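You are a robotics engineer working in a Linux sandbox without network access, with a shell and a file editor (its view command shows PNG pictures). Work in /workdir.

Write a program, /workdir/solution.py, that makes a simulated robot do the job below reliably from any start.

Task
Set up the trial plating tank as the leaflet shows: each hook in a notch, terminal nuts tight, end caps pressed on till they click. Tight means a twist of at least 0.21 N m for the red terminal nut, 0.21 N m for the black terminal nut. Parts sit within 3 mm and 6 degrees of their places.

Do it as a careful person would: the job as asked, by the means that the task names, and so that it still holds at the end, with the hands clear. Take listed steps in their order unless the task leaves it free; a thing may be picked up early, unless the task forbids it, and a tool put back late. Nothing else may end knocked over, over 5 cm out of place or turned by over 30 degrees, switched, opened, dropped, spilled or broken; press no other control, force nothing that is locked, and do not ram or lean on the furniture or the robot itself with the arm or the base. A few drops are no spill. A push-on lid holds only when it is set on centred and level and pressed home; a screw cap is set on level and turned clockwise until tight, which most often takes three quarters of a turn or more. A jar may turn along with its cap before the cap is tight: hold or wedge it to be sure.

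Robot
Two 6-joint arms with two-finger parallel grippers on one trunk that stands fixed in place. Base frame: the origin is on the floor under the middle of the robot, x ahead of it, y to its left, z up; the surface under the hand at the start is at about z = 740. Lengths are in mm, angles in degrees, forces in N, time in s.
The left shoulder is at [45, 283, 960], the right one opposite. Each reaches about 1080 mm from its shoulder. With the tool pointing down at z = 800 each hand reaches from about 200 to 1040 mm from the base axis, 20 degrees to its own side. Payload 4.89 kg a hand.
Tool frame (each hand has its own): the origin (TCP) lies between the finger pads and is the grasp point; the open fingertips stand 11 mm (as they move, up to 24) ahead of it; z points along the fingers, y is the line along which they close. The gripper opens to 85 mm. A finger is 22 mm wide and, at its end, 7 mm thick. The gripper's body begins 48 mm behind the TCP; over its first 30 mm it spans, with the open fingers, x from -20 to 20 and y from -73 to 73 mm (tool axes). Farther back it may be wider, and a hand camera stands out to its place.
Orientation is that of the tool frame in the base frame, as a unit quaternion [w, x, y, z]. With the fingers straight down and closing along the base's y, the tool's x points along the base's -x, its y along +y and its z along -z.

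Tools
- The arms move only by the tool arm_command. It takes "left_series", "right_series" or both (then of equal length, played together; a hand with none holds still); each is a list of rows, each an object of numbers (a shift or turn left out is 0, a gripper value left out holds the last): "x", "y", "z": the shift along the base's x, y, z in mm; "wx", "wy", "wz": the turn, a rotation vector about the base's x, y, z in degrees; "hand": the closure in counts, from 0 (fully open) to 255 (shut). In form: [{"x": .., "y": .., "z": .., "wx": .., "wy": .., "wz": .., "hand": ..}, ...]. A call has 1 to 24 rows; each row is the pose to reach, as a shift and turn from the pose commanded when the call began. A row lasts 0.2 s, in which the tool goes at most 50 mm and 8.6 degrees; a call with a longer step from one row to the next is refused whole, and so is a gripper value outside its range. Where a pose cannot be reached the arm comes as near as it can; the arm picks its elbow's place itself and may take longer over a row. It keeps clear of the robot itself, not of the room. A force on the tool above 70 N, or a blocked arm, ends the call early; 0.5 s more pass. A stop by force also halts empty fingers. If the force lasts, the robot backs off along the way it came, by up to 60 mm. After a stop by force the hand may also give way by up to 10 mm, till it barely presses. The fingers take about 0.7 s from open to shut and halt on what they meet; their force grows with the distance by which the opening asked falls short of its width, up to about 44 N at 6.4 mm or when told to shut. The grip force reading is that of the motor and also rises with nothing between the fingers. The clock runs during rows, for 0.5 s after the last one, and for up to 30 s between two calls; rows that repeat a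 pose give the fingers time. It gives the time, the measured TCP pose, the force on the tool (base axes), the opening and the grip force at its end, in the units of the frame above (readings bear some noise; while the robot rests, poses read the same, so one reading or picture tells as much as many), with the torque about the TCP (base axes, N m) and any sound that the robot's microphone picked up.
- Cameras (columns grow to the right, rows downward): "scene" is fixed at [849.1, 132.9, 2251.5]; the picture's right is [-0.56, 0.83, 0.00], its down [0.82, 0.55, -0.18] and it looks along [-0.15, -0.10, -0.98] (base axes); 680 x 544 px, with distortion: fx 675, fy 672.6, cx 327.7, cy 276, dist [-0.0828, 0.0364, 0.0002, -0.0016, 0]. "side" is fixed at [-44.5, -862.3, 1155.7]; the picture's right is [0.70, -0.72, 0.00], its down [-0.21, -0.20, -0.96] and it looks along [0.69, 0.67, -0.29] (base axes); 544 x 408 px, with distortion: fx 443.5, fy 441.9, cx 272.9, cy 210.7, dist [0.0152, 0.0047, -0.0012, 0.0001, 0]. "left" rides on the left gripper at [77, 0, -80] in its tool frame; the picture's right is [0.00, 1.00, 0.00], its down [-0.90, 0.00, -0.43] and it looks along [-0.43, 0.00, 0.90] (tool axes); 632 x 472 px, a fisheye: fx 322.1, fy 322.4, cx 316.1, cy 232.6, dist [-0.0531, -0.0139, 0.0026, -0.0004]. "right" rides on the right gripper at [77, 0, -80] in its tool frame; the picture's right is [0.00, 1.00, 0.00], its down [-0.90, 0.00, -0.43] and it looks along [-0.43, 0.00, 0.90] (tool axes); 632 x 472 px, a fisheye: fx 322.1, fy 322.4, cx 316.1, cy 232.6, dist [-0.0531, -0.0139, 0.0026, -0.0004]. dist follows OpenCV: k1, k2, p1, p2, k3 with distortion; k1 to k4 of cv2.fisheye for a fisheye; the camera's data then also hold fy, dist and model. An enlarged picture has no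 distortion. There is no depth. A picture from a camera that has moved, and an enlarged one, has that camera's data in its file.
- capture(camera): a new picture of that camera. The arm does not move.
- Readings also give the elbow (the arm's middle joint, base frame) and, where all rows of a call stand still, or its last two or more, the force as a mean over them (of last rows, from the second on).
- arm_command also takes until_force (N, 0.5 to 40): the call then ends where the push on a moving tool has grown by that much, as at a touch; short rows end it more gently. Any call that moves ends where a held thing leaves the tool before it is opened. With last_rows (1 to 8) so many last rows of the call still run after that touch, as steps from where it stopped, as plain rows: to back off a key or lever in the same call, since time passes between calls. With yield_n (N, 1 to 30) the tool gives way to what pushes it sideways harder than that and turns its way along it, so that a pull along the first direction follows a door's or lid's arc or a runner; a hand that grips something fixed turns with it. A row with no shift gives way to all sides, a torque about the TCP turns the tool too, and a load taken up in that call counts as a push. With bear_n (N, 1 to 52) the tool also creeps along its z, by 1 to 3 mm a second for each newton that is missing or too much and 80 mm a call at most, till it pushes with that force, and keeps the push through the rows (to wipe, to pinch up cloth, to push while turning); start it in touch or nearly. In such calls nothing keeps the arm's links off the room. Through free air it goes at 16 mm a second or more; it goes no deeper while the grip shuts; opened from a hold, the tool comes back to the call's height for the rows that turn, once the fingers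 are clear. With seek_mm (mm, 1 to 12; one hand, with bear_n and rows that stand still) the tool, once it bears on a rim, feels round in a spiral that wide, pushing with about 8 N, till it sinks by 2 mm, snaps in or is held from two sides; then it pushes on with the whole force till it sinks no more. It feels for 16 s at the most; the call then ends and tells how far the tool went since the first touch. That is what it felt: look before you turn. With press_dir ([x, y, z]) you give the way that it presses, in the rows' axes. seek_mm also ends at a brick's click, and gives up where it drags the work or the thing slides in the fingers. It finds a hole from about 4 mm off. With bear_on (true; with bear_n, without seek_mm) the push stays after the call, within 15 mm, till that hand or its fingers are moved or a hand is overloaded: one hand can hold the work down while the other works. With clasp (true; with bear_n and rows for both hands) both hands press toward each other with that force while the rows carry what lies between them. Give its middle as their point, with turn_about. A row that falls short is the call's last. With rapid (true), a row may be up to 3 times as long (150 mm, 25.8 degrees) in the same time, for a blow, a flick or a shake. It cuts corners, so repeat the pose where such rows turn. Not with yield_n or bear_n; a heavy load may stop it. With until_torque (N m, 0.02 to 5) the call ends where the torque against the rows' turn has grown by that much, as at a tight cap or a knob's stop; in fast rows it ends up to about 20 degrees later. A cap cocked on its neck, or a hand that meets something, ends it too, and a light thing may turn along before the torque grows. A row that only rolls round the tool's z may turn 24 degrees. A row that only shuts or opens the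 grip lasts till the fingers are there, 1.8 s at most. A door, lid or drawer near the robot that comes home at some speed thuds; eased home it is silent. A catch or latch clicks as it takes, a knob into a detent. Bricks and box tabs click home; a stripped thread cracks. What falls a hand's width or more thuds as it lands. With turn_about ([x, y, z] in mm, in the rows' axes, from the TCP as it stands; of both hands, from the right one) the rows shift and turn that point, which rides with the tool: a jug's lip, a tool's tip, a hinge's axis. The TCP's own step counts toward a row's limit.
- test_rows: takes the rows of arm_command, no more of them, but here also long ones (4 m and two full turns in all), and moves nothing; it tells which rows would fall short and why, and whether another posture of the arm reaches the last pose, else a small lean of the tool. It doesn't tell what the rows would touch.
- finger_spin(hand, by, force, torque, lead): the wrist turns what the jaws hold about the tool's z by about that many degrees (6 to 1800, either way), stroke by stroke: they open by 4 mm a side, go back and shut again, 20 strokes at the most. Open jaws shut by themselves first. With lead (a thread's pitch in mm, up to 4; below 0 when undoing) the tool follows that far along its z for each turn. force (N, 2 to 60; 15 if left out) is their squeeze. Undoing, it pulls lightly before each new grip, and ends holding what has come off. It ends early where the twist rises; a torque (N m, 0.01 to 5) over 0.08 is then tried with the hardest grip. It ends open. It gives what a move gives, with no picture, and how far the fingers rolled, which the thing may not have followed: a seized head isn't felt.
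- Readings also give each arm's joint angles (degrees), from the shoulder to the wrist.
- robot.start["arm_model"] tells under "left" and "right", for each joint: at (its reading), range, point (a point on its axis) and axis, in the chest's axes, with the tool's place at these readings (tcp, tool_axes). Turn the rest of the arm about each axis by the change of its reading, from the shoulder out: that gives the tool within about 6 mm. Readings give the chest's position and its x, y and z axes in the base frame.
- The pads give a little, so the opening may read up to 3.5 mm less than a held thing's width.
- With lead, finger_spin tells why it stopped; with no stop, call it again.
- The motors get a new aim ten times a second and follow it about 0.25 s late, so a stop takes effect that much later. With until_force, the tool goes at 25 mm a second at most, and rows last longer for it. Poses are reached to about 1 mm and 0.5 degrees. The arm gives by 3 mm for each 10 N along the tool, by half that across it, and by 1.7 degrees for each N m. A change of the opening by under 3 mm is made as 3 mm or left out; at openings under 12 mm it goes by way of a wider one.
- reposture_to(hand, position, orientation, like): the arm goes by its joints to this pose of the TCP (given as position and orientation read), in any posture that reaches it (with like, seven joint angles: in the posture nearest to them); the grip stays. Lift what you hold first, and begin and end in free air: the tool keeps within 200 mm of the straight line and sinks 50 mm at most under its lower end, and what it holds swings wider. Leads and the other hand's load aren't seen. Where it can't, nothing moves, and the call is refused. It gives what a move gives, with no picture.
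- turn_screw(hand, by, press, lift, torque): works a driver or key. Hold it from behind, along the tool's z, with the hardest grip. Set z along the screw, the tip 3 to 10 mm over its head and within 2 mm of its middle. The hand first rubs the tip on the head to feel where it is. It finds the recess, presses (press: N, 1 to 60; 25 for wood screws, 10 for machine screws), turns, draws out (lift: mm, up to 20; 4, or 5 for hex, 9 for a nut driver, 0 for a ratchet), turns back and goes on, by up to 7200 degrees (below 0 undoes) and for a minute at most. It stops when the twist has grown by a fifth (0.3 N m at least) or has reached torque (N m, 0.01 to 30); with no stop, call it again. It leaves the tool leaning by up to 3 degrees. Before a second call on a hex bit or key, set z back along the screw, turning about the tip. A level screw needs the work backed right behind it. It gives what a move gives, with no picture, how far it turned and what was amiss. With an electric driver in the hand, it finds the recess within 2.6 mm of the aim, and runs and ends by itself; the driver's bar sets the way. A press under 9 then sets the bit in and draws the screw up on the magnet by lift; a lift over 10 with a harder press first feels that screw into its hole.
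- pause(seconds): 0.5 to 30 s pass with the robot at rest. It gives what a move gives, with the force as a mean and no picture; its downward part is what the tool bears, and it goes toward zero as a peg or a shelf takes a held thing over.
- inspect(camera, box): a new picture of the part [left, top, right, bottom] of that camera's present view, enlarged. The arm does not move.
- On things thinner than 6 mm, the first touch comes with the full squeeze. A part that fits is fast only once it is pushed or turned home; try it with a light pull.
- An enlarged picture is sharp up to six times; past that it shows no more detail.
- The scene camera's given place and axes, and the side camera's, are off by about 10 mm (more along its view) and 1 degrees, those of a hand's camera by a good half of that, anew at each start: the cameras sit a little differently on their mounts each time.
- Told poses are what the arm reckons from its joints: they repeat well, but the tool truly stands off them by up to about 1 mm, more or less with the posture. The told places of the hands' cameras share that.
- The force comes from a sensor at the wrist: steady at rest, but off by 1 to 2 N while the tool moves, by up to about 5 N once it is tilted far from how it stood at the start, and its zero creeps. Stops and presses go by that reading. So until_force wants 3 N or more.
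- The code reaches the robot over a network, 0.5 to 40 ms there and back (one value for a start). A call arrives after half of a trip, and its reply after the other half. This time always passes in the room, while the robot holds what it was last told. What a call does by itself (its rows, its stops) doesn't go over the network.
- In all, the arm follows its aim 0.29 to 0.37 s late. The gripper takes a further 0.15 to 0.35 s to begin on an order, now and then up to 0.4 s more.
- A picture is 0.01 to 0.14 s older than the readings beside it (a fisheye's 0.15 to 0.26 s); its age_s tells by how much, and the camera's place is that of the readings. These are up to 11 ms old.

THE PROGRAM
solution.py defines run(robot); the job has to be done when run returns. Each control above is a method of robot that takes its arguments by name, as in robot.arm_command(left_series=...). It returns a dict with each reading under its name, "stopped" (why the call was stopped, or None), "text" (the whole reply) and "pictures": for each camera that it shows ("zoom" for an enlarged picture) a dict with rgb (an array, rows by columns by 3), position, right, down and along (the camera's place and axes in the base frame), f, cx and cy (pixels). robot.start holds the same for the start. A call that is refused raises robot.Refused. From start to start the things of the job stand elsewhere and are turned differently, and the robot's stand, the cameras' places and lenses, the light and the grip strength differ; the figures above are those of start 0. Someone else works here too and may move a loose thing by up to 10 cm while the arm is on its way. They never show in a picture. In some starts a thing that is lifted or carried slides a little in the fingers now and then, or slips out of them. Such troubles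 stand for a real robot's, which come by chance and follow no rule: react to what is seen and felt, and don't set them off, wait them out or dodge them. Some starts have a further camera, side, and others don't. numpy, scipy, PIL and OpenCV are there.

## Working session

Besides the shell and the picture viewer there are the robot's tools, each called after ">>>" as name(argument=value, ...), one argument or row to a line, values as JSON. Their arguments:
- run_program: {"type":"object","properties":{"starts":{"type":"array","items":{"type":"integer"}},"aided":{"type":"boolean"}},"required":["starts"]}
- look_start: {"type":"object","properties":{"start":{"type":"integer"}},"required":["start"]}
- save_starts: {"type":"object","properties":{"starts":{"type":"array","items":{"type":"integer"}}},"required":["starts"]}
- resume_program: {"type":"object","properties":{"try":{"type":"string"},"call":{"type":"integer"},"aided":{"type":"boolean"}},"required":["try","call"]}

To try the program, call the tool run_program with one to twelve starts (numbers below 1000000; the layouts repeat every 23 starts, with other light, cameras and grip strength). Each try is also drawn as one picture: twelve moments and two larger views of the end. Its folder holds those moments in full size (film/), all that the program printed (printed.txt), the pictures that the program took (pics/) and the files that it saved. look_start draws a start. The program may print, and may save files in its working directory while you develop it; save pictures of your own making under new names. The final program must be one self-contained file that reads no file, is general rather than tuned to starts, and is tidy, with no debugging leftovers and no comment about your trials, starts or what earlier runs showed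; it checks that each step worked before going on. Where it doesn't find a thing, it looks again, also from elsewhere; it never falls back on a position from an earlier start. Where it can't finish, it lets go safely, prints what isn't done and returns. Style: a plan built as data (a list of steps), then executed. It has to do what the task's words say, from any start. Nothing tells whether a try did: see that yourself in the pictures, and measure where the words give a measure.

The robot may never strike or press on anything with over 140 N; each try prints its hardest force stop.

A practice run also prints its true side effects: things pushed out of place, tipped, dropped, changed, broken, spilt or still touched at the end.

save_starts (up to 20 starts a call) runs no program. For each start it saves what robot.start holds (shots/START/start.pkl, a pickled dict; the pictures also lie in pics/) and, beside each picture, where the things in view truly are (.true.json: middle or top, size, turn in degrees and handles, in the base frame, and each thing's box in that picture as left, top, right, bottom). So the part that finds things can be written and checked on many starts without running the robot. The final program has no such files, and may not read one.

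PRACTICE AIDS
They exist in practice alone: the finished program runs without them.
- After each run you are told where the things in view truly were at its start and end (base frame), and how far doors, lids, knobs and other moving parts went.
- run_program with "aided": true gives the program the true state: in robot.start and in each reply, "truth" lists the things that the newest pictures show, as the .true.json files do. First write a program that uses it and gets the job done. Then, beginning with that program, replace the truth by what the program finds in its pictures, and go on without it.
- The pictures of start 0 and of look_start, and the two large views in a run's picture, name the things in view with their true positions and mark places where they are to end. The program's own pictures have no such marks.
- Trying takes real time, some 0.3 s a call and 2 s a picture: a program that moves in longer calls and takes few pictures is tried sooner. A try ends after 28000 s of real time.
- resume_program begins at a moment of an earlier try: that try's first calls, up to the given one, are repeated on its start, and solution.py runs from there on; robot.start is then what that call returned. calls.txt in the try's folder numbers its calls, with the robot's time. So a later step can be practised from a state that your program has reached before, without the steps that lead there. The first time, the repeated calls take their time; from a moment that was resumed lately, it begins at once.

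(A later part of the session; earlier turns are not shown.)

>>> run_program(
  starts=[100,101,102,104,107,109,111,114,117,119,120,121],
)

```text
start 100: the program ran to its end; ended at 3178 s after 1488 calls; force stops 0; side effects: none; picture: runs/032_start100/film.png
truly, at the start (base frame, mm): trial tank middle [560.0, -61.0, 811.0], turned -94.0 degrees; anode bar middle [685.0, 128.0, 761.0], turned 0.0 degrees; nickel anode middle [744.0, -199.0, 745.0], turned 68.0 degrees; nickel anode middle [522.0, -436.0, 745.0], turned -99.0 degrees; cathode bar middle [798.0, 262.0, 747.0], turned -7.0 degrees; brass test panel middle [728.0, -568.0, 744.0], turned -14.0 degrees; brass test panel middle [789.0, -77.0, 744.0], turned 63.0 degrees; brass test panel middle [433.0, -307.0, 744.0], turned -123.0 degrees; anode bar middle [644.0, 168.0, 761.0], turned 177.0 degrees; nickel anode middle [618.0, -471.0, 745.0], turned 112.0 degrees; nickel anode middle [851.0, -379.0, 754.0], turned -148.0 degrees; immersion heater middle [705.0, 339.0, 820.0], turned -80.0 degrees; stem thermometer middle [432.0, 390.0, 796.0], turned 52.0 degrees; air pipe middle [648.0, 329.0, 817.0], turned -80.0 degrees; red terminal nut middle [621.0, -292.0, 751.0], turned 67.0 degrees; end cap middle [488.0, -238.0, 749.0], turned 97.0 degrees
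truly, at the end (base frame, mm): trial tank middle [560.0, -61.0, 811.0], turned -94.0 degrees; anode bar middle [585.0, -63.0, 870.0], turned 86.0 degrees; nickel anode middle [582.0, -103.0, 828.0], turned -94.0 degrees; nickel anode middle [483.0, -96.0, 828.0], turned -94.0 degrees; cathode bar middle [535.0, -59.0, 870.0], turned 86.0 degrees; brass test panel middle [535.0, -58.0, 828.0], turned -95.0 degrees; brass test panel middle [539.0, 0.0, 828.0], turned -93.0 degrees; brass test panel middle [531.0, -119.0, 828.0], turned -94.0 degrees; anode bar middle [486.0, -55.0, 870.0], turned 86.0 degrees; nickel anode middle [488.0, -14.0, 828.0], turned -94.0 degrees; nickel anode middle [587.0, -22.0, 828.0], turned -94.0 degrees; immersion heater middle [643.0, 4.0, 833.0], turned 86.0 degrees; stem thermometer middle [639.0, -67.0, 822.0], turned 104.0 degrees; air pipe middle [634.0, -135.0, 830.0], turned 24.0 degrees; red terminal nut middle [576.0, -187.0, 884.0], turned 31.0 degrees; end cap middle [527.0, -184.0, 882.0], turned 128.0 degrees
The tank is set up.
2537 229 1488 342

start 101: the program ran to its end; ended at 2439 s after 1036 calls; force stops 0; side effects: none; picture: runs/032_start101/film.png
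truly, at the start (base frame, mm): trial tank middle [620.0, -13.0, 811.0], turned -88.0 degrees; anode bar middle [631.0, 183.0, 761.0], turned 0.0 degrees; nickel anode middle [456.0, -191.0, 745.0], turned 161.0 degrees; nickel anode middle [786.0, 5.0, 795.0], turned 102.0 degrees; cathode bar middle [696.0, 277.0, 761.0], turned 6.0 degrees; brass test panel middle [673.0, -478.0, 744.0], turned 91.0 degrees; brass test panel middle [432.0, -370.0, 744.0], turned -17.0 degrees; brass test panel middle [449.0, -91.0, 744.0], turned 124.0 degrees; anode bar middle [631.0, 225.0, 761.0], turned 0.0 degrees; nickel anode middle [819.0, -287.0, 745.0], turned 72.0 degrees; nickel anode middle [830.0, -406.0, 745.0], turned 52.0 degrees; immersion heater middle [698.0, 377.0, 820.0], turned -91.0 degrees; stem thermometer middle [781.0, 424.0, 754.0], turned 112.0 degrees; air pipe middle [640.0, 377.0, 817.0], turned -91.0 degrees; red terminal nut middle [375.0, -140.0, 751.0], turned 174.0 degrees; end cap middle [467.0, -4.0, 749.0], turned -135.0 degrees
truly, at the end (base frame, mm): trial tank middle [620.0, -13.0, 811.0], turned -88.0 degrees; anode bar middle [645.0, -13.0, 870.0], turned 92.0 degrees; nickel anode middle [547.0, -57.0, 828.0], turned -89.0 degrees; nickel anode middle [544.0, 24.0, 828.0], turned -88.0 degrees; cathode bar middle [596.0, -14.0, 870.0], turned -88.0 degrees; brass test panel middle [597.0, -75.0, 828.0], turned -89.0 degrees; brass test panel middle [594.0, 46.0, 828.0], turned -90.0 degrees; brass test panel middle [595.0, -14.0, 828.0], turned -88.0 degrees; anode bar middle [546.0, -16.0, 870.0], turned -89.0 degrees; nickel anode middle [647.0, -54.0, 828.0], turned -88.0 degrees; nickel anode middle [644.0, 27.0, 828.0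], turned -88.0 degrees; immersion heater middle [697.0, 59.0, 833.0], turned -89.0 degrees; stem thermometer middle [699.0, -11.0, 822.0], turned -177.0 degrees; air pipe middle [701.0, -81.0, 830.0], turned 23.0 degrees; red terminal nut middle [649.0, -138.0, 884.0], turned 66.0 degrees; end cap middle [642.0, 112.0, 882.0], turned -31.0 degrees
The tank is set up.
2082 152 1036 225

start 102: the program ran to its end; ended at 4353 s after 2291 calls; force stops 0; side effects: none; picture: runs/032_start102/film.png
truly, at the start (base frame, mm): trial tank middle [628.0, -142.0, 811.0], turned 9.0 degrees; anode bar middle [764.0, 34.0, 761.0], turned 0.0 degrees; nickel anode middle [822.0, -599.0, 797.0], turned -180.0 degrees; nickel anode middle [854.0, -391.0, 750.0], turned -106.0 degrees; cathode bar middle [837.0, 124.0, 761.0], turned 6.0 degrees; brass test panel middle [790.0, -294.0, 744.0], turned -103.0 degrees; brass test panel middle [727.0, -415.0, 747.0], turned -64.0 degrees; brass test panel middle [919.0, -481.0, 744.0], turned 117.0 degrees; anode bar middle [764.0, 76.0, 761.0], turned 0.0 degrees; nickel anode middle [590.0, -481.0, 745.0], turned 64.0 degrees; nickel anode middle [754.0, -460.0, 750.0], turned 96.0 degrees; immersion heater middle [879.0, 221.0, 820.0], turned -90.0 degrees; stem thermometer middle [913.0, 301.0, 750.0], turned 160.0 degrees; air pipe middle [821.0, 221.0, 817.0], turned -90.0 degrees; red terminal nut middle [888.0, -118.0, 751.0], turned 2.0 degrees; end cap middle [858.0, -223.0, 749.0], turned 76.0 degrees
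truly, at the end (base frame, mm): trial tank middle [606.0, -146.0, 811.0], turned 8.0 degrees; anode bar middle [603.0, -122.0, 870.0], turned 8.0 degrees; nickel anode middle [576.0, -227.0, 828.0], turned 8.0 degrees; nickel anode middle [562.0, -128.0, 828.0], turned 8.0 degrees; cathode bar middle [610.0, -171.0, 870.0], turned 8.0 degrees; brass test panel middle [668.0, -163.0, 828.0], turned 8.0 degrees; brass test panel middle [550.0, -180.0, 828.0], turned 8.0 degrees; brass test panel middle [609.0, -172.0, 828.0], turned 8.0 degrees; anode bar middle [617.0, -220.0, 870.0], turned 8.0 degrees; nickel anode middle [656.0, -215.0, 828.0], turned 8.0 degrees; nickel anode middle [642.0, -116.0, 828.0], turned 8.0 degrees; immersion heater middle [525.0, -79.0, 833.0], turned 7.0 degrees; stem thermometer middle [594.0, -68.0, 822.0], turned -167.0 degrees; air pipe middle [663.0, -58.0, 830.0], turned -129.0 degrees; red terminal nut middle [726.0, -103.0, 884.0], turned -168.0 degrees; end cap middle [733.0, -152.0, 882.0], turned 98.0 degrees
The tank is set up.
3239 293 2291 601

start 104: the program ran to its end; ended at 3261 s after 1570 calls; force stops 0; side effects: none; picture: runs/032_start104/film.png
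truly, at the start (base frame, mm): trial tank middle [552.0, 12.0, 811.0], turned 169.0 degrees; anode bar middle [740.0, 181.0, 761.0], turned 1.0 degrees; nickel anode middle [794.0, -483.0, 745.0], turned 62.0 degrees; nickel anode middle [787.0, -368.0, 753.0], turned -175.0 degrees; cathode bar middle [715.0, 272.0, 761.0], turned 176.0 degrees; brass test panel middle [692.0, -190.0, 744.0], turned 175.0 degrees; brass test panel middle [832.0, -306.0, 759.0], turned -95.0 degrees; brass test panel middle [559.0, -443.0, 744.0], turned -38.0 degrees; anode bar middle [739.0, 223.0, 761.0], turned 1.0 degrees; nickel anode middle [848.0, -212.0, 750.0], turned -42.0 degrees; nickel anode middle [877.0, -439.0, 745.0], turned 27.0 degrees; immersion heater middle [856.0, 369.0, 820.0], turned -84.0 degrees; stem thermometer middle [899.0, 393.0, 808.0], turned -90.0 degrees; air pipe middle [799.0, 363.0, 817.0], turned -84.0 degrees; red terminal nut middle [855.0, -41.0, 751.0], turned 132.0 degrees; end cap middle [649.0, -265.0, 749.0], turned 145.0 degrees
truly, at the end (base frame, mm): trial tank middle [552.0, 12.0, 811.0], turned 169.0 degrees; anode bar middle [567.0, 85.0, 870.0], turned -11.0 degrees; nickel anode middle [527.0, 93.0, 828.0], turned 170.0 degrees; nickel anode middle [509.0, -5.0, 828.0], turned 169.0 degrees; cathode bar middle [556.0, 36.0, 870.0], turned 169.0 degrees; brass test panel middle [557.0, 36.0, 828.0], turned 169.0 degrees; brass test panel middle [498.0, 47.0, 828.0], turned 168.0 degrees; brass test panel middle [616.0, 24.0, 828.0], turned 169.0 degrees; anode bar middle [548.0, -13.0, 870.0], turned -11.0 degrees; nickel anode middle [588.0, -21.0, 828.0], turned 169.0 degrees; nickel anode middle [607.0, 78.0, 828.0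], turned 170.0 degrees; immersion heater middle [606.0, -79.0, 833.0], turned 168.0 degrees; stem thermometer middle [537.0, -65.0, 822.0], turned -122.0 degrees; air pipe middle [469.0, -52.0, 830.0], turned -142.0 degrees; red terminal nut middle [425.0, 10.0, 884.0], turned 123.0 degrees; end cap middle [434.0, 59.0, 882.0], turned -99.0 degrees
The tank is set up.
2669 295 1570 376

start 107: the program ran to its end; ended at 3469 s after 1698 calls; force stops 0; side effects: none; picture: runs/032_start107/film.png
truly, at the start (base frame, mm): trial tank middle [691.0, 46.0, 811.0], turned 180.0 degrees; anode bar middle [503.0, 159.0, 747.0], turned 91.0 degrees; nickel anode middle [665.0, -373.0, 750.0], turned 154.0 degrees; nickel anode middle [873.0, -355.0, 745.0], turned 58.0 degrees; cathode bar middle [684.0, 458.0, 747.0], turned -180.0 degrees; brass test panel middle [798.0, -278.0, 747.0], turned 109.0 degrees; brass test panel middle [817.0, -137.0, 744.0], turned 176.0 degrees; brass test panel middle [751.0, -211.0, 750.0], turned -98.0 degrees; anode bar middle [691.0, 255.0, 761.0], turned -3.0 degrees; nickel anode middle [496.0, -259.0, 745.0], turned 21.0 degrees; nickel anode middle [842.0, -211.0, 793.0], turned 134.0 degrees; immersion heater middle [767.0, 381.0, 820.0], turned -94.0 degrees; stem thermometer middle [665.0, 306.0, 750.0], turned -135.0 degrees; air pipe middle [709.0, 385.0, 817.0], turned -94.0 degrees; red terminal nut middle [563.0, -116.0, 751.0], turned -39.0 degrees; end cap middle [625.0, -177.0, 749.0], turned 91.0 degrees
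truly, at the end (base frame, mm): trial tank middle [692.0, 46.0, 811.0], turned -180.0 degrees; anode bar middle [693.0, 21.0, 870.0], turned 0.0 degrees; nickel anode middle [734.0, 21.0, 828.0], turned -180.0 degrees; nickel anode middle [653.0, 21.0, 828.0], turned -179.0 degrees; cathode bar middle [691.0, 70.0, 870.0], turned -180.0 degrees; brass test panel middle [690.0, 71.0, 828.0], turned -180.0 degrees; brass test panel middle [752.0, 71.0, 828.0], turned -178.0 degrees; brass test panel middle [630.0, 70.0, 828.0], turned -179.0 degrees; anode bar middle [692.0, 120.0, 870.0], turned 0.0 degrees; nickel anode middle [652.0, 120.0, 828.0], turned -180.0 degrees; nickel anode middle [733.0, 121.0, 828.0], turned -180.0 degrees; immersion heater middle [763.0, -33.0, 833.0], turned 176.0 degrees; stem thermometer middle [693.0, -33.0, 822.0], turned 158.0 degrees; air pipe middle [623.0, -33.0, 830.0], turned -162.0 degrees; red terminal nut middle [567.0, 20.0, 884.0], turned -81.0 degrees; end cap middle [817.0, 121.0, 882.0], turned -147.0 degrees
The tank is set up.
2738 231 1698 400

start 109: the program ran to its end; ended at 2889 s after 1276 calls; force stops 0; side effects: none; picture: runs/032_start109/film.png
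truly, at the start (base frame, mm): trial tank middle [625.0, 30.0, 811.0], turned -90.0 degrees; anode bar middle [601.0, 222.0, 761.0], turned -1.0 degrees; nickel anode middle [420.0, -239.0, 745.0], turned -90.0 degrees; nickel anode middle [494.0, -59.0, 795.0], turned 114.0 degrees; cathode bar middle [603.0, 305.0, 761.0], turned -2.0 degrees; brass test panel middle [791.0, -181.0, 796.0], turned 98.0 degrees; brass test panel middle [752.0, 39.0, 794.0], turned -89.0 degrees; brass test panel middle [575.0, -221.0, 750.0], turned 97.0 degrees; anode bar middle [602.0, 264.0, 761.0], turned -1.0 degrees; nickel anode middle [770.0, -102.0, 745.0], turned 25.0 degrees; nickel anode middle [633.0, -348.0, 753.0], turned -40.0 degrees; immersion heater middle [679.0, 430.0, 820.0], turned -101.0 degrees; stem thermometer middle [692.0, 357.0, 750.0], turned 44.0 degrees; air pipe middle [622.0, 441.0, 817.0], turned -101.0 degrees; red terminal nut middle [382.0, -96.0, 751.0], turned -177.0 degrees; end cap middle [410.0, 76.0, 749.0], turned -35.0 degrees
truly, at the end (base frame, mm): trial tank middle [624.0, 30.0, 811.0], turned -90.0 degrees; anode bar middle [650.0, 30.0, 870.0], turned 90.0 degrees; nickel anode middle [550.0, 70.0, 828.0], turned -90.0 degrees; nickel anode middle [550.0, -11.0, 828.0], turned -89.0 degrees; cathode bar middle [600.0, 30.0, 870.0], turned -90.0 degrees; brass test panel middle [599.0, 90.0, 828.0], turned -90.0 degrees; brass test panel middle [601.0, -30.0, 828.0], turned -90.0 degrees; brass test panel middle [600.0, 29.0, 828.0], turned -90.0 degrees; anode bar middle [550.0, 30.0, 870.0], turned -90.0 degrees; nickel anode middle [650.0, -11.0, 828.0], turned -90.0 degrees; nickel anode middle [650.0, 71.0, 828.0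], turned -90.0 degrees; immersion heater middle [703.0, 101.0, 833.0], turned 93.0 degrees; stem thermometer middle [703.0, 30.0, 822.0], turned -15.0 degrees; air pipe middle [703.0, -40.0, 830.0], turned 132.0 degrees; red terminal nut middle [550.0, -95.0, 884.0], turned 78.0 degrees; end cap middle [550.0, 155.0, 882.0], turned 86.0 degrees
The tank is set up.
2448 251 1276 278

start 111: the program ran to its end; ended at 3038 s after 1451 calls; force stops 0; side effects: none; picture: runs/032_start111/film.png
truly, at the start (base frame, mm): trial tank middle [639.0, -92.0, 811.0], turned 170.0 degrees; anode bar middle [787.0, 70.0, 761.0], turned 0.0 degrees; nickel anode middle [851.0, -171.0, 745.0], turned -154.0 degrees; nickel anode middle [880.0, -615.0, 745.0], turned 30.0 degrees; cathode bar middle [775.0, 171.0, 761.0], turned -1.0 degrees; brass test panel middle [511.0, -342.0, 744.0], turned -63.0 degrees; brass test panel middle [666.0, -530.0, 744.0], turned 2.0 degrees; brass test panel middle [559.0, -449.0, 744.0], turned 130.0 degrees; anode bar middle [774.0, 129.0, 761.0], turned -1.0 degrees; nickel anode middle [692.0, -232.0, 745.0], turned 79.0 degrees; nickel anode middle [821.0, -586.0, 763.0], turned -85.0 degrees; immersion heater middle [804.0, 256.0, 820.0], turned -114.0 degrees; stem thermometer middle [573.0, 248.0, 750.0], turned -12.0 degrees; air pipe middle [751.0, 279.0, 817.0], turned -114.0 degrees; red terminal nut middle [679.0, -376.0, 751.0], turned -163.0 degrees; end cap middle [694.0, -327.0, 749.0], turned 140.0 degrees
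truly, at the end (base frame, mm): trial tank middle [638.0, -92.0, 811.0], turned 169.0 degrees; anode bar middle [634.0, -116.0, 870.0], turned -11.0 degrees; nickel anode middle [614.0, -11.0, 828.0], turned 170.0 degrees; nickel anode middle [674.0, -123.0, 828.0], turned 169.0 degrees; cathode bar middle [643.0, -68.0, 870.0], turned 169.0 degrees; brass test panel middle [643.0, -67.0, 828.0], turned 170.0 degrees; brass test panel middle [584.0, -56.0, 828.0], turned 170.0 degrees; brass test panel middle [702.0, -78.0, 828.0], turned 170.0 degrees; anode bar middle [652.0, -19.0, 870.0], turned -11.0 degrees; nickel anode middle [692.0, -25.0, 828.0], turned 170.0 degrees; nickel anode middle [594.0, -108.0, 828.0], turned 169.0 degrees; immersion heater middle [692.0, -182.0, 833.0], turned 168.0 degrees; stem thermometer middle [623.0, -169.0, 822.0], turned -28.0 degrees; air pipe middle [555.0, -156.0, 830.0], turned 136.0 degrees; red terminal nut middle [511.0, -94.0, 884.0], turned 168.0 degrees; end cap middle [756.0, -140.0, 882.0], turned 23.0 degrees
The tank is set up.
2476 218 1451 340

start 114: the program ran to its end; ended at 2733 s after 1179 calls; force stops 0; side effects: none; picture: runs/032_start114/film.png
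truly, at the start (base frame, mm): trial tank middle [630.0, -91.0, 811.0], turned -90.0 degrees; anode bar middle [590.0, 118.0, 761.0], turned 2.0 degrees; nickel anode middle [440.0, -119.0, 745.0], turned -79.0 degrees; nickel anode middle [772.0, -473.0, 749.0], turned -149.0 degrees; cathode bar middle [664.0, 213.0, 761.0], turned 8.0 degrees; brass test panel middle [557.0, -293.0, 744.0], turned 129.0 degrees; brass test panel middle [503.0, -225.0, 744.0], turned 51.0 degrees; brass test panel middle [844.0, -327.0, 744.0], turned 95.0 degrees; anode bar middle [589.0, 160.0, 761.0], turned 2.0 degrees; nickel anode middle [733.0, -369.0, 748.0], turned 157.0 degrees; nickel anode middle [475.0, -364.0, 745.0], turned 15.0 degrees; immersion heater middle [716.0, 340.0, 820.0], turned -75.0 degrees; stem thermometer middle [561.0, 309.0, 808.0], turned -144.0 degrees; air pipe middle [660.0, 325.0, 817.0], turned -75.0 degrees; red terminal nut middle [784.0, -133.0, 751.0], turned 87.0 degrees; end cap middle [432.0, -65.0, 749.0], turned 76.0 degrees
truly, at the end (base frame, mm): trial tank middle [626.0, -91.0, 811.0], turned -90.0 degrees; anode bar middle [652.0, -91.0, 870.0], turned 89.0 degrees; nickel anode middle [552.0, -131.0, 828.0], turned -90.0 degrees; nickel anode middle [652.0, -52.0, 828.0], turned -90.0 degrees; cathode bar middle [603.0, -91.0, 870.0], turned 90.0 degrees; brass test panel middle [604.0, -31.0, 828.0], turned -90.0 degrees; brass test panel middle [602.0, -152.0, 828.0], turned -90.0 degrees; brass test panel middle [602.0, -92.0, 828.0], turned -90.0 degrees; anode bar middle [552.0, -91.0, 870.0], turned -91.0 degrees; nickel anode middle [652.0, -131.0, 828.0], turned -90.0 degrees; nickel anode middle [552.0, -50.0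, 828.0], turned -91.0 degrees; immersion heater middle [706.0, -22.0, 833.0], turned 89.0 degrees; stem thermometer middle [705.0, -92.0, 822.0], turned -133.0 degrees; air pipe middle [705.0, -162.0, 830.0], turned -44.0 degrees; red terminal nut middle [551.0, -216.0, 884.0], turned -24.0 degrees; end cap middle [601.0, -216.0, 882.0], turned 160.0 degrees
The tank is set up.
2291 184 1179 259

start 117: the program ran to its end; ended at 3284 s after 1494 calls; force stops 0; side effects: none; picture: runs/032_start117/film.png
truly, at the start (base frame, mm): trial tank middle [662.0, -75.0, 811.0], turned -90.0 degrees; anode bar middle [632.0, 137.0, 761.0], turned 5.0 degrees; nickel anode middle [822.0, -252.0, 787.0], turned 90.0 degrees; nickel anode middle [879.0, -381.0, 752.0], turned -134.0 degrees; cathode bar middle [624.0, 221.0, 761.0], turned 5.0 degrees; brass test panel middle [553.0, -451.0, 744.0], turned -77.0 degrees; brass test panel middle [663.0, -319.0, 747.0], turned -7.0 degrees; brass test panel middle [875.0, -485.0, 744.0], turned 105.0 degrees; anode bar middle [637.0, 378.0, 747.0], turned -170.0 degrees; nickel anode middle [617.0, -416.0, 745.0], turned -139.0 degrees; nickel anode middle [801.0, -414.0, 754.0], turned 162.0 degrees; immersion heater middle [753.0, 300.0, 820.0], turned -90.0 degrees; stem thermometer middle [637.0, 300.0, 808.0], turned -90.0 degrees; air pipe middle [695.0, 300.0, 817.0], turned -90.0 degrees; red terminal nut middle [473.0, -111.0, 751.0], turned -59.0 degrees; end cap middle [423.0, -145.0, 749.0], turned 25.0 degrees
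truly, at the end (base frame, mm): trial tank middle [662.0, -75.0, 811.0], turned -90.0 degrees; anode bar middle [587.0, -74.0, 870.0], turned -90.0 degrees; nickel anode middle [688.0, -34.0, 828.0], turned -90.0 degrees; nickel anode middle [587.0, -115.0, 828.0], turned -90.0 degrees; cathode bar middle [638.0, -75.0, 870.0], turned -90.0 degrees; brass test panel middle [639.0, -15.0, 828.0], turned -89.0 degrees; brass test panel middle [638.0, -136.0, 828.0], turned -90.0 degrees; brass test panel middle [638.0, -76.0, 828.0], turned -91.0 degrees; anode bar middle [688.0, -75.0, 870.0], turned -90.0 degrees; nickel anode middle [587.0, -35.0, 828.0], turned -90.0 degrees; nickel anode middle [688.0, -116.0, 828.0], turned -90.0 degrees; immersion heater middle [741.0, -5.0, 833.0], turned -89.0 degrees; stem thermometer middle [741.0, -76.0, 822.0], turned -74.0 degrees; air pipe middle [740.0, -146.0, 830.0], turned -57.0 degrees; red terminal nut middle [687.0, -200.0, 884.0], turned -164.0 degrees; end cap middle [588.0, 50.0, 882.0], turned 145.0 degrees
The tank is set up.
2620 211 1494 333

start 119: the program ran to its end; ended at 2907 s after 1314 calls; force stops 0; side effects: none; picture: runs/032_start119/film.png
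truly, at the start (base frame, mm): trial tank middle [650.0, -11.0, 811.0], turned -87.0 degrees; anode bar middle [572.0, 171.0, 758.0], turned -178.0 degrees; nickel anode middle [483.0, -395.0, 745.0], turned -99.0 degrees; nickel anode middle [830.0, -361.0, 745.0], turned -25.0 degrees; cathode bar middle [729.0, 290.0, 747.0], turned 179.0 degrees; brass test panel middle [506.0, -188.0, 744.0], turned 40.0 degrees; brass test panel middle [529.0, -298.0, 744.0], turned 120.0 degrees; brass test panel middle [420.0, -130.0, 754.0], turned -101.0 degrees; anode bar middle [702.0, 218.0, 761.0], turned 0.0 degrees; nickel anode middle [598.0, -361.0, 745.0], turned -3.0 degrees; nickel anode middle [720.0, -237.0, 751.0], turned 78.0 degrees; immersion heater middle [737.0, 366.0, 820.0], turned -92.0 degrees; stem thermometer middle [857.0, 462.0, 796.0], turned 67.0 degrees; air pipe middle [679.0, 368.0, 817.0], turned -92.0 degrees; red terminal nut middle [527.0, 58.0, 753.0], turned 55.0 degrees; end cap middle [564.0, -225.0, 749.0], turned 4.0 degrees
truly, at the end (base frame, mm): trial tank middle [648.0, -10.0, 811.0], turned -86.0 degrees; anode bar middle [674.0, -9.0, 870.0], turned 94.0 degrees; nickel anode middle [576.0, -57.0, 828.0], turned -86.0 degrees; nickel anode middle [670.0, 32.0, 828.0], turned -86.0 degrees; cathode bar middle [624.0, -12.0, 870.0], turned -86.0 degrees; brass test panel middle [625.0, -12.0, 828.0], turned -86.0 degrees; brass test panel middle [620.0, 47.0, 828.0], turned -86.0 degrees; brass test panel middle [628.0, -73.0, 828.0], turned -86.0 degrees; anode bar middle [574.0, -16.0, 870.0], turned -86.0 degrees; nickel anode middle [572.0, 25.0, 828.0], turned -86.0 degrees; nickel anode middle [676.0, -49.0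, 828.0], turned -86.0 degrees; immersion heater middle [723.0, 64.0, 833.0], turned 95.0 degrees; stem thermometer middle [727.0, -5.0, 822.0], turned 62.0 degrees; air pipe middle [732.0, -75.0, 830.0], turned 153.0 degrees; red terminal nut middle [682.0, -133.0, 884.0], turned -45.0 degrees; end cap middle [665.0, 116.0, 882.0], turned 3.0 degrees
The tank is set up.
2497 193 1314 279

start 120: the program ran to its end; ended at 2692 s after 1196 calls; force stops 0; side effects: none; picture: runs/032_start120/film.png
truly, at the start (base frame, mm): trial tank middle [626.0, -68.0, 811.0], turned -91.0 degrees; anode bar middle [461.0, -3.0, 747.0], turned 96.0 degrees; nickel anode middle [800.0, -487.0, 745.0], turned 12.0 degrees; nickel anode middle [724.0, -545.0, 745.0], turned 68.0 degrees; cathode bar middle [676.0, 218.0, 761.0], turned -4.0 degrees; brass test panel middle [382.0, -375.0, 744.0], turned -47.0 degrees; brass test panel middle [598.0, -306.0, 747.0], turned -167.0 degrees; brass test panel middle [810.0, -323.0, 744.0], turned 100.0 degrees; anode bar middle [673.0, 176.0, 761.0], turned -4.0 degrees; nickel anode middle [559.0, -372.0, 745.0], turned -179.0 degrees; nickel anode middle [444.0, -260.0, 745.0], turned -164.0 degrees; immersion heater middle [659.0, 329.0, 820.0], turned -101.0 degrees; stem thermometer middle [776.0, 315.0, 750.0], turned 32.0 degrees; air pipe middle [602.0, 340.0, 817.0], turned -101.0 degrees; red terminal nut middle [463.0, -194.0, 751.0], turned 93.0 degrees; end cap middle [388.0, -177.0, 749.0], turned 74.0 degrees
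truly, at the end (base frame, mm): trial tank middle [626.0, -69.0, 811.0], turned -91.0 degrees; anode bar middle [652.0, -69.0, 870.0], turned 89.0 degrees; nickel anode middle [552.0, -28.0, 828.0], turned -90.0 degrees; nickel anode middle [652.0, -29.0, 828.0], turned -90.0 degrees; cathode bar middle [602.0, -68.0, 870.0], turned 89.0 degrees; brass test panel middle [603.0, -8.0, 828.0], turned -91.0 degrees; brass test panel middle [601.0, -129.0, 828.0], turned -91.0 degrees; brass test panel middle [602.0, -67.0, 828.0], turned -90.0 degrees; anode bar middle [552.0, -68.0, 870.0], turned 89.0 degrees; nickel anode middle [651.0, -110.0, 828.0], turned -90.0 degrees; nickel anode middle [551.0, -109.0, 828.0], turned -90.0 degrees; immersion heater middle [706.0, 0.0, 833.0], turned -91.0 degrees; stem thermometer middle [705.0, -70.0, 822.0], turned -36.0 degrees; air pipe middle [704.0, -140.0, 830.0], turned -31.0 degrees; red terminal nut middle [550.0, -193.0, 884.0], turned -88.0 degrees; end cap middle [653.0, 56.0, 882.0], turned -167.0 degrees
The tank is set up.
2578 493 1196 271

start 121: the program ran to its end; ended at 3307 s after 1447 calls; force stops 0; side effects: none; picture: runs/032_start121/film.png
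truly, at the start (base frame, mm): trial tank middle [824.0, 30.0, 811.0], turned -90.0 degrees; anode bar middle [851.0, 237.0, 761.0], turned 6.0 degrees; nickel anode middle [1048.0, -311.0, 745.0], turned 72.0 degrees; nickel anode middle [650.0, -36.0, 745.0], turned -111.0 degrees; cathode bar middle [843.0, 321.0, 761.0], turned 6.0 degrees; brass test panel middle [970.0, -71.0, 744.0], turned -19.0 degrees; brass test panel middle [1005.0, -412.0, 761.0], turned 74.0 degrees; brass test panel middle [744.0, -190.0, 744.0], turned -160.0 degrees; anode bar middle [847.0, 279.0, 761.0], turned 6.0 degrees; nickel anode middle [769.0, -327.0, 745.0], turned -20.0 degrees; nickel anode middle [939.0, -406.0, 798.0], turned -139.0 degrees; immersion heater middle [916.0, 431.0, 820.0], turned -80.0 degrees; stem thermometer middle [804.0, 476.0, 796.0], turned 62.0 degrees; air pipe middle [859.0, 421.0, 817.0], turned -80.0 degrees; red terminal nut middle [631.0, 84.0, 751.0], turned 78.0 degrees; end cap middle [671.0, -151.0, 749.0], turned 176.0 degrees
truly, at the end (base frame, mm): trial tank middle [824.0, 30.0, 811.0], turned -90.0 degrees; anode bar middle [849.0, 31.0, 870.0], turned 90.0 degrees; nickel anode middle [848.0, 70.0, 828.0], turned -90.0 degrees; nickel anode middle [750.0, -10.0, 828.0], turned -90.0 degrees; cathode bar middle [800.0, 31.0, 870.0], turned -90.0 degrees; brass test panel middle [799.0, 91.0, 828.0], turned -90.0 degrees; brass test panel middle [799.0, -30.0, 828.0], turned -90.0 degrees; brass test panel middle [799.0, 30.0, 828.0], turned -89.0 degrees; anode bar middle [749.0, 31.0, 870.0], turned -90.0 degrees; nickel anode middle [749.0, 70.0, 828.0], turned -90.0 degrees; nickel anode middle [848.0, -10.0, 828.0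], turned -91.0 degrees; immersion heater middle [903.0, 100.0, 833.0], turned -90.0 degrees; stem thermometer middle [903.0, 30.0, 822.0], turned -40.0 degrees; air pipe middle [903.0, -39.0, 830.0], turned -87.0 degrees; red terminal nut middle [849.0, -95.0, 884.0], turned -29.0 degrees; end cap middle [750.0, 156.0, 882.0], turned 174.0 degrees
The tank is set up.
4238 1847 1447 314
```

```bash
cd /workdir; python3 w/tr.py '032_start121' | cut -c1-400 | head -60; awk '{t=$2; if (NR>1 && t-p>28) print $0, t-p; p=t}' runs/032_start121/calls.txt | head -30
```

```text
032_start121 (cf)(cf)(cf)(cf)(cf)(cf)(cf)(cf)(cf)(comb) #-2 SLIDErack(reloc) kr(cf) #-1 SLIDErack(reloc) #0 ks0, #1 khs98,98,98,98,-0, #2 ks0, #3 ks1, #4 ks1, #5 kr(cf) ks0, #6 ks8,T #7 kr(cf) ks8,T #8 ks8,T #9 ks3,* #10 ks5,* #11 kr(cf) ks4,* #12 khs1, #13 khs0, #14 k<sight F 0.09 n72>(cf(comb)[panel[1008,-410,761]z-0.19 s0.67] no)(reloc) k<shut 23.60><g2 0.26 0.56 [-1.6,0.2,-2.0,-8.0,-3.4,6.1] n
129 177.0 s arm_command 33.3
587 1098.1 s arm_command 29
629 1247.6 s finger_spin 65.3
630 1312.4 s finger_spin 64.8
631 1347.1 s finger_spin 34.7
690 1548.0 s finger_spin 67.2
691 1612.6 s finger_spin 64.6
720 1760.3 s finger_spin 64.4
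722 1826.5 s finger_spin 65.3
725 1863.8 s finger_spin 35.5
1259 2953.7 s arm_command 35.3
```

View /workdir/runs/032_start102/film.png

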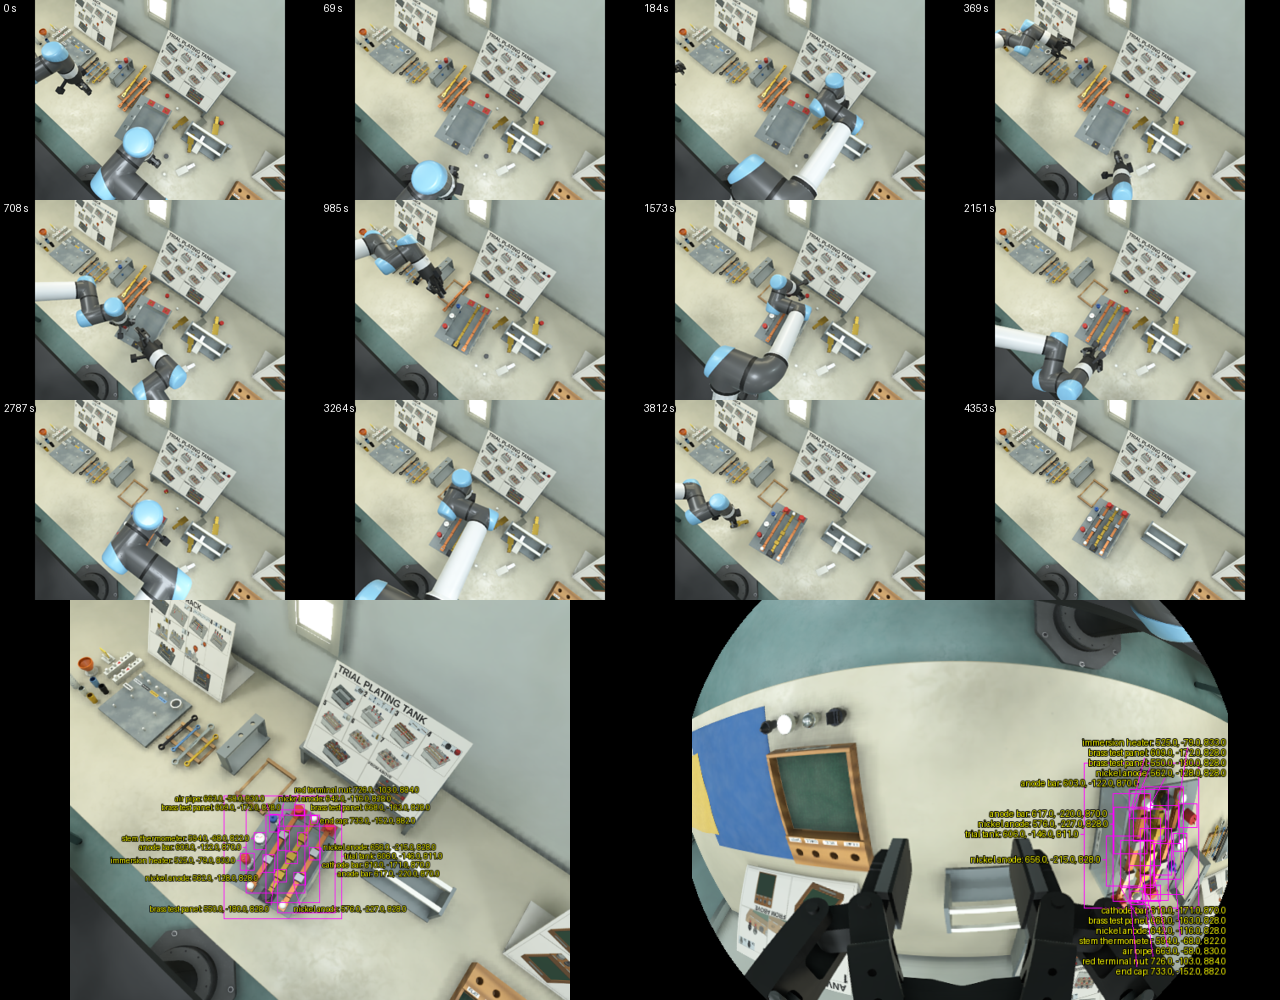

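```bash
cd /workdir && python3 w/tr.py '032*' | cut -c1-900; grep -n " c12[45][0-9] \| c126[0-9] " runs/032_start121/trace.txt | cut -c1-200
```

```text
032_start100 (cf)(cf)(cf) #-2 #-1 #0 ks5,<ss False 0.70 [0.3,0.7,0.7,0.3,-0.0,170.1] n4><ss False 0.72 [0.2,0.6,0.3,-0.2,0.2,172.8] n5>(cf) ks0, #1 k<unshi F 0.14 n11><g2 0.10 0.48 [-0.1,0.9,14.8,0.1,0.3,0.5] n12>h<g2 0.45 0.66 [-0.4,-0.3,14.4,-0.5,-0.2,-0.3] n13>hs0, #2 ks1, #3 ks<g2 0.66 0.66 [0.1,-0.0,-2.3,-0.1,0.1,0.3] n23>0, #4 khs0, #5 ks0, #6 ks8,T #7 ks8,T #8 ks8,T #9 ks3,* #10 k<DROP[524,-245,795]>(SEARCH)(comb)[cap[507,-255,749]z0.02 s0.54] kr(cf) ks4,* #11 kr(cf) ks4,* #12 khs<DROP[398,90,946]>(SEARCH)(comb)[panel[347,0,751]z0.01 s0.65] khs-0, #13 ks6, #14 k<DROP[347,0,793]>(SEARCH)(comb)[panel[345,0,751]z0.01 s0.65] khs0, #15 khs<DROP[395,-14,969]>(SEARCH)(comb)[anode[311,-49,744]z0.22 s0.64] khs0, #16 khs-0, #17 khs1, #18 k<shut 38.10><g2 0.10 0.67 [-14.5,1.1,-0.9,-0.0,-14.7,-4.8] n108>r(cf) khs-1, #-1 review<ss True 0.41 [-0.2,-0.4,-0.1,0.2,-0.2,-60.0] n116>(reloc) #-1 END@
032_start101 (cf)(cf)(cf)(cf)(cf)(cf)(cf)(cf) #-2 #-1 #0 ks0, #1 khs-0, #2 ks-0, #3 ks1, #4 ks1, #5 k(cf) ks0, #6 ks<g2 0.43 0.43 [0.3,-0.7,1.4,-0.3,0.2,0.0] n29>9,T #7 ks<g2 0.45 0.45 [0.7,-0.4,1.3,-0.5,0.3,0.1] n33>9,T #8 ks<al 0.38 [0.9,0.2]>8,T #9 ks3,* #10 ks3,* #11 kr(cf) ks3,* #12 ks<al 0.40 [-0.8,-0.5]>3,<al 0.44 [-0.5,-0.5]> #13 khs1, #14 ks<g2 0.64 0.64 [-0.3,0.8,2.4,-0.1,-0.5,0.2] n67>r(cf) ks6, #15 ks7, #16 khs-0, #17 khs-0, #18 kr(cf) khs0, #-1 review<ss True 0.40 [0.3,0.7,-0.6,-0.0,-0.1,-74.9] n100>(reloc) #-1 END@2438
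032_start102 (cf)(cf)(cf)(cf)(cf)(comb)missing {'anode': 1} [[1.01,1.0,0.99] [0.92,1.0,1.05]] #-2 #-1 #0 ks1, #1 ks0, #2 ks0, #3 ks0, #4 ks0, #5 ks0, #6 ks8,T #7 ks8,T #8 k(cf)<c697 the fingers did not get hold of the red nut> k(cf)<c716 the fingers did not get hold of the red nut> k(cf)<c735 the fingers did not get hold of the red nut> k(cf)<c754 the fingers did not get hold of the red nut>(reloc)(cf)(cf)(cf)(cf)(cf)(cf)(cf)(cf)(cf)(cf)(comb) k<shut 28.10><DROP[888,-118,789]>(SEARCH)(comb)[anode[822,-600,797]z1.0 s0.64](comb)(AGAIN)(SEARCH)(comb)[red nut[908,-95,753]z-0.05 s0.51](cf) SLIDEtank(reloc) k<shut 22.90><g2 0.18 0.32 [0.0,0.0,0.0,0.0,0.0,0.0] n39>r(cf(comb)[red nut[471,97,753]z-0.0 s0.58] no) k<DROP[471,98,793]>(SEARCH)(comb)[red nut[478,122,753]z0.0 s0.57] k<DROP[478,122,823]>(SEARCH)(comb)[red nut[454,87,751]z1.0 s0.56] ks8,T #9 ks3,* #10 ks4,* #11 ks4,* #12 khs<DROP[520,111
032_start104 (cf)(cf)(cf)(cf)(cf)(cf)(cf)(cf)(cf) #-2 #-1 #0 k<DROP[856,370,852]>(SEARCH)(comb)[heater[856,370,821]z1.0 s0.64] ks0, #1 ks-0, #2 ks<g2 0.45 0.58 [-1.1,-0.3,-3.9,-1.0,2.2,-0.0] n12>s0, #3 ks1, #4 ks1, #5 ks0, #6 ks8,T #7 ks8,T #8 ks8,T #9 ks3,* #10 ks4,* #11 ks3,* #12 khs-1, #13 kr(cf) khs-0, #14 khs<DROP[565,144,983]>(SEARCH)(comb)[panel[762,255,755]z0.05 s0.57] khs1, #15 khs-0, #16 kr<DROP[581,-238,846]>(SEARCH)(comb)[anode[553,-291,754]z0.01 s0.59] khs-0, #17 SLIDErack(reloc)(cf) k<sight F 0.01 n89>(cf(comb)[anode[700,-227,752]z0.31 s0.60] no) kh<g2 0.47 0.67 [-0.6,-2.9,-1.0,1.1,-0.7,0.2] n92>hs-1, #18(AGAIN)(cf)(AGAIN)(cf) k<g2 0.76 0.76 [-0.1,-0.9,-0.9,2.3,3.6,-2.2] n98>r<DROP[495,284,828]>(SEARCH)(comb)[anode[580,181,746]z0.21 s0.53] khs0, #-1 SLIDErack(reloc) review<ss True 0.45 [-0.2,0.5,-0.7,-0.2,-0.1,104.9] n106>(reloc) #-1 END@3260
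032_start107 (cf)(cf)(cf)(cf)(cf)(cf)(cf)(cf) #-2 SLIDErack(reloc)(cf) k<shut 22.60><g2 0.27 0.67 [-1.6,-0.7,0.3,0.9,-4.1,-13.2] n2>r(cf) #-1 SLIDErack(reloc) #0 ks<DROP[529,97,1006]>(SEARCH)(comb)[heater[531,63,751]z0.06 s0.50](cf) kr(cf) kr(cf(comb)[heater[346,-345,751]z0.06 s0.61] no) ks-0, #1 kh<g2 0.71 0.72 [-0.3,-2.6,-0.2,4.3,-0.6,2.5] n17>hs-0, #2 ks-0, #3 ks1, #4 k(cf) ks1, #5 ks0, #6 ks<g2 0.37 0.37 [0.0,0.3,-0.4,0.2,0.2,-0.0] n40>8,T #7 ks8,T #8 ks8,T #9 ks4,* #10 ks3,* #11 ks4,* #12 khs1, #13 k<sight F 0.64 n68>(cf) k<sight F 0.24 n69>(cf(comb)[panel[800,-287,747]z0.14 s0.71] no)(reloc) khs<DROP[491,-43,1020]>(SEARCH)(comb)[panel[396,-7,761]z-0.19 s0.56] khs<g2 0.61 0.61 [0.5,-0.4,-4.3,-0.0,0.2,-0.6] n76>s-0, #14 k<shut 20.00><g2 0.31 0.77 [-1.0,0.2,1.6,-0.0,8.7,1.9] n81>r(cf) khs-0, #15 ks<DROP[732,115,866]>(SEARCH)(comb)[anode[732,124,841]z0.88 s0.57] ks0, #16 ks7, #17 kh<DR
032_start109 (cf)(cf)(cf)(cf)(comb) #-2 #-1 #0 ks1, #1 khs-0, #2 ks0, #3 ks1, #4 ks1, #5 k(cf) ks1, #6 ks8,T #7 k<shut 0.00>(cf(comb)[black nut[905,-408,751]z1.0 s0.61] no)<c481 the fingers did not get hold of the black nut> ks8,T #8 ks8,T #9 ks4,* #10 ks3,* #11 ks3,* #12 ks3, #13 kh<g2 0.72 0.74 [0.8,-4.2,0.4,3.3,0.2,2.6] n59>hs<al 0.44 [-0.6,0.9]>-0, #14 k<sight T 0.40 n64>r(cf) k<DROP[349,48,795]>(SEARCH)(comb)[panel[334,31,744]z0.23 s0.60] khs0, #15 khs<al 0.45 [0.3,1.2]>-1, #16 khs-0, #17 SLIDErack(reloc)(cf) k<shut 37.80><g2 0.08 0.31 [0.0,0.0,0.0,0.0,0.0,0.0] n87>r(cf(comb)[anode[404,-203,745]z0.21 s0.71] no) k<DROP[403,-203,787]>(SEARCH)(comb)[anode[416,-211,744]z0.22 s0.60] khs<al 0.44 [-0.1,0.8]>-1, #18 k<shut 14.40><g2 0.09 0.28 [0.0,0.0,0.0,0.0,0.0,0.0] n96>r(cf(comb)[anode[347,-9,745]z0.22 s0.69] no) khs-1, #-1 SLIDErack(reloc) review<ss True 0.36 [-0.0,0.4,-0.6,-0.4,-0.0,-6
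032_start111 (cf)(cf)(cf)(cf)(cf)(cf)(cf)(cf) #-2 SLIDEtank(reloc)(cf) kr(cf) #-1 SLIDEtank(reloc) #0 ks0, #1 ks0, #2 ks0, #3 ks1, #4 ks0, #5 ks0, #6 ks8,T #7 ks8,T #8 ks8,T #9 ks3,* #10 k<shut 0.00>(reloc)(cf)<c639 the fingers did not get hold of the cap> k<shut 0.00>(reloc)(cf)<c674 the fingers did not get hold of the cap> kr(cf) ks4,* #11 kr(cf) k<shut 0.00>(cf(comb) no)<c808 the fingers did not get hold of the cap>(AGAIN)(SEARCH)(comb)[cap[328,-44,749]z1.0 s0.59] ks4,* #12 khs1, #13 khs-0, #14 ks17,7, #15 khs1, #16 kr(cf) ks6, #17 kr(cf(comb)[anode[395,91,754]z-0.0 s0.68] no) khs0, #18 khs-0, #-1 review(reloc) #-1 END@3038
032_start114 (cf)(cf)(cf)(cf)(cf)(cf) #-2 SLIDEtank(reloc)(cf) kr(cf) #-1 SLIDEtank(reloc) #0 ks1, #1 ks0, #2 ks-0, #3 ks1, #4 ks1, #5 ks1, #6 ks<g2 0.37 0.37 [-0.2,0.2,0.2,-0.3,-0.2,0.0] n29>8,T #7 ks8,T #8 ks8,T #9 ks3,* #10 ks4,* #11 ks3,* #12 khs1, #13 k<shut 38.40><g2 0.67 0.68 [5.0,-2.3,0.0,1.4,3.3,-1.1] n58>r(cf) khs1, #14 k<sight F 0.18 n65>(cf(comb)[panel[461,-234,744]z0.23 s0.60] no)(reloc) khs1, #15 khs1, #16 k<sight F 0.09 n78>(cf(comb)[anode[407,-117,745]z0.22 s0.66] no) khs2, #17 khs0, #18 k<shut 15.50><g2 0.38 0.65 [-0.5,0.5,0.1,-14.2,2.8,1.0] n92>r(cf) khs-0, #-1 review(reloc) #-1 END@2733
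032_start117 (cf)(cf)(cf)(cf)(cf)(cf)(cf)(cf)(cf)(cf)(cf)(comb) #-2 #-1 #0 ks-0, #1 ks-0, #2 ks-1, #3 ks1, #4 ks1, #5 k(cf) ks0, #6 k<sight T 0.39 n26>s8,T #7 k<sight T 0.39 n30><unshi F 0.40 n31><g2 0.35 0.35 [0.6,-0.5,0.2,0.3,0.1,0.2] n32>r<DROP[400,50,815]>(SEARCH)(comb)[black nut[404,42,753]z0.02 s0.62] k<sight F 0.02 n33>(cf(comb)[black nut[469,46,753]z-0.01 s0.63] no) k<sight T 0.42 n34><unshi F 0.37 n35>h<g2 0.44 0.44 [-0.1,0.3,0.7,1.9,0.1,-0.0] n37>s<g2 0.29 0.29 [0.0,0.0,0.0,0.0,0.0,0.0] n38>r(cf) k<sight T 0.42 n39>s<DROP[494,103,822]>(SEARCH)(comb)[black nut[495,40,753]z-0.01 s0.57] khs<g2 0.46 0.46 [-2.0,0.1,0.5,0.1,-0.6,-0.0] n44>8,T #8 ks8,T #9 ks3,* #10 ks3,* #11 ks3,* #12 k<DROP[874,-485,796]>(SEARCH)(comb)[panel[853,-513,744]z0.23 s0.57] khs1, #13 khs0, #14 k<shut 20.00><g2 0.08 0.62 [-2.5,0.8,0.8,-0.5,-20.6,0.0] n76>r(cf) khs<DROP[480,-183,905]>(SEARCH)(comb)[panel[392,
032_start119 (cf)(cf)(cf)(cf)(cf)(cf)(cf)(cf) #-2 #-1 #0 ks0, #1 kh<g2 0.52 0.80 [3.2,2.0,-0.6,-2.1,3.9,0.8] n7>hs-0, #2 ks0, #3 ks1, #4 k<g2 0.27 0.68 [5.1,-1.1,-23.7,-0.8,-19.1,0.7] n20><g2 0.16 0.62 [24.7,0.9,-53.8,-0.7,-46.5,-1.3] n21>r(cf) ks1, #5 k<sight F 0.27 n26>(cf(comb)[anode bar[568,165,758]z1.0 s0.73] no) ks0, #6 ks8,T #7 ks12,12,12,13,14,14,15,15,15,15,15,15,<c592 the black nut does not go into its seat>s<g2 0.23 0.53 [-1.2,0.1,-7.0,0.0,2.0,-0.0] n39>s8,T #8 kr(cf) ks8,T #9 ks<al 0.65 [-3.3,0.6]>s3,* #10 ks4,* #11 ks4,* #12 khs1, #13 kh<DROP[429,-196,800]>(SEARCH)(comb)[panel[469,-170,754]z0.0 s0.59] k<sight F 0.26 n69>(cf) khs1, #14 khs-0, #15 khs<DROP[508,-8,983]>(SEARCH)(comb)[anode[515,97,763]z-0.16 s0.62] ks6, #16 khs-0, #17 kr(cf(comb)[anode[366,1,754]z-0.0 s0.73] no) khs0, #18 k<shut 20.00><g2 0.43 0.70 [0.7,-0.7,0.2,0.5,-9.7,1.3] n106>r(cf) ks4, #-1 review<ss True 0
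032_start120 (cf)(cf)(cf)(cf)(cf)(cf) #-2 #-1 #0 ks0, #1 ks6, #2 ks-0, #3 ks1, #4 ks0, #5 k(cf) ks0, #6 ks10,T #7 ks8,T #8 kr<c452 no free way for the right arm>r<c452 no free way for the right arm>r<c452 no free way for the right arm>r<c452 no free way for the right arm>r<c452 no free way for the right arm>r<c452 no free way for the right arm>r<c452 no free way for the right arm>r<c452 no free way for the right arm>r<c452 no free way for the right arm>r<c452 no free way for the right arm>r<c452 no free way for the right arm>r<c452 no free way for the right arm>r<c452 no free way for the right arm>r<c452 no free way for the right arm>r<c452 no free way for the right arm>r<c452 no free way for the right arm>r<c452 no free way for the right arm>r<c452 no free way for the right arm>r<c452 no free way for the right arm>r<c452 no free way for the right arm>r<c452 no free way for the right arm
032_start121 (cf)(cf)(cf)(cf)(cf)(cf)(cf)(cf)(cf)(comb) #-2 SLIDErack(reloc) kr(cf) #-1 SLIDErack(reloc) #0 ks0, #1 khs98,98,98,98,-0, #2 ks0, #3 ks1, #4 ks1, #5 kr(cf) ks0, #6 ks8,T #7 kr(cf) ks8,T #8 ks8,T #9 ks3,* #10 ks5,* #11 kr(cf) ks4,* #12 khs1, #13 khs0, #14 k<sight F 0.09 n72>(cf(comb)[panel[1008,-410,761]z-0.19 s0.67] no)(reloc) k<shut 23.60><g2 0.26 0.56 [-1.6,0.2,-2.0,-8.0,-3.4,6.1] n74>r(cf) khs<g2 0.67 0.67 [-1.4,0.0,-4.0,1.4,-1.5,-1.6] n79>s<g2 0.59 0.61 [0.9,0.2,2.2,-0.5,1.2,-0.1] n80>-0, #15 khs-0, #16 khs0, #17 khs-0, #18 SLIDErack(reloc)(cf(comb)[anode[1005,-520,752]z0.0 s0.55] no) kr(cf) ks6, #-1 SLIDErack(reloc) review<ss True 0.36 [-0.4,0.4,-0.5,0.1,0.1,165.1] n109><ss True 0.45 [-0.7,0.6,-0.2,0.1,-0.4,-179.6] n110><ss True 0.42 [1.1,-0.7,-0.1,0.9,0.4,-1.0] n116><ss True 0.38 [1.0,-0.7,0.0,0.9,0.1,-1.1] n117>(reloc) #-1 END@3307
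323:2896 c1244  align 0.67 [-1.1, 0.4] [[-0.3, -0.3]]
324:2896 c1244  gauge 2 0.62 0.62 [-0.6, 0.2, 0.0, -0.3, -0.7, -0.4] n98
325:2904 c1249  align 0.69 [-1.1, 0.4] [[-0.1, -0.1]]
326:2904 c1249  gauge 2 0.53 0.54 [0.1, 0.1, -0.7, -0.1, 0.6, -0.2] n99
327:2912 c1253  lower -0.50 [2.9, 0.1, -1.4]
328:2918 c1258  align 0.68 [-1.1, 0.1] [[-0.1, -0.2]]
329:2918 c1258  shows_seated True 0.53 [-0.3, -0.0, -1.7, -0.4, -0.2, -0.9] n100
330:2918 c1258 STEP 18 back anode at 40 mm
331:2918 c1258 > slide slide rack r c16.9 w10 tip[-113, 0, 100] rel0 tilt0 at[896, -431, 740] narrow back anode at 40 mm
```

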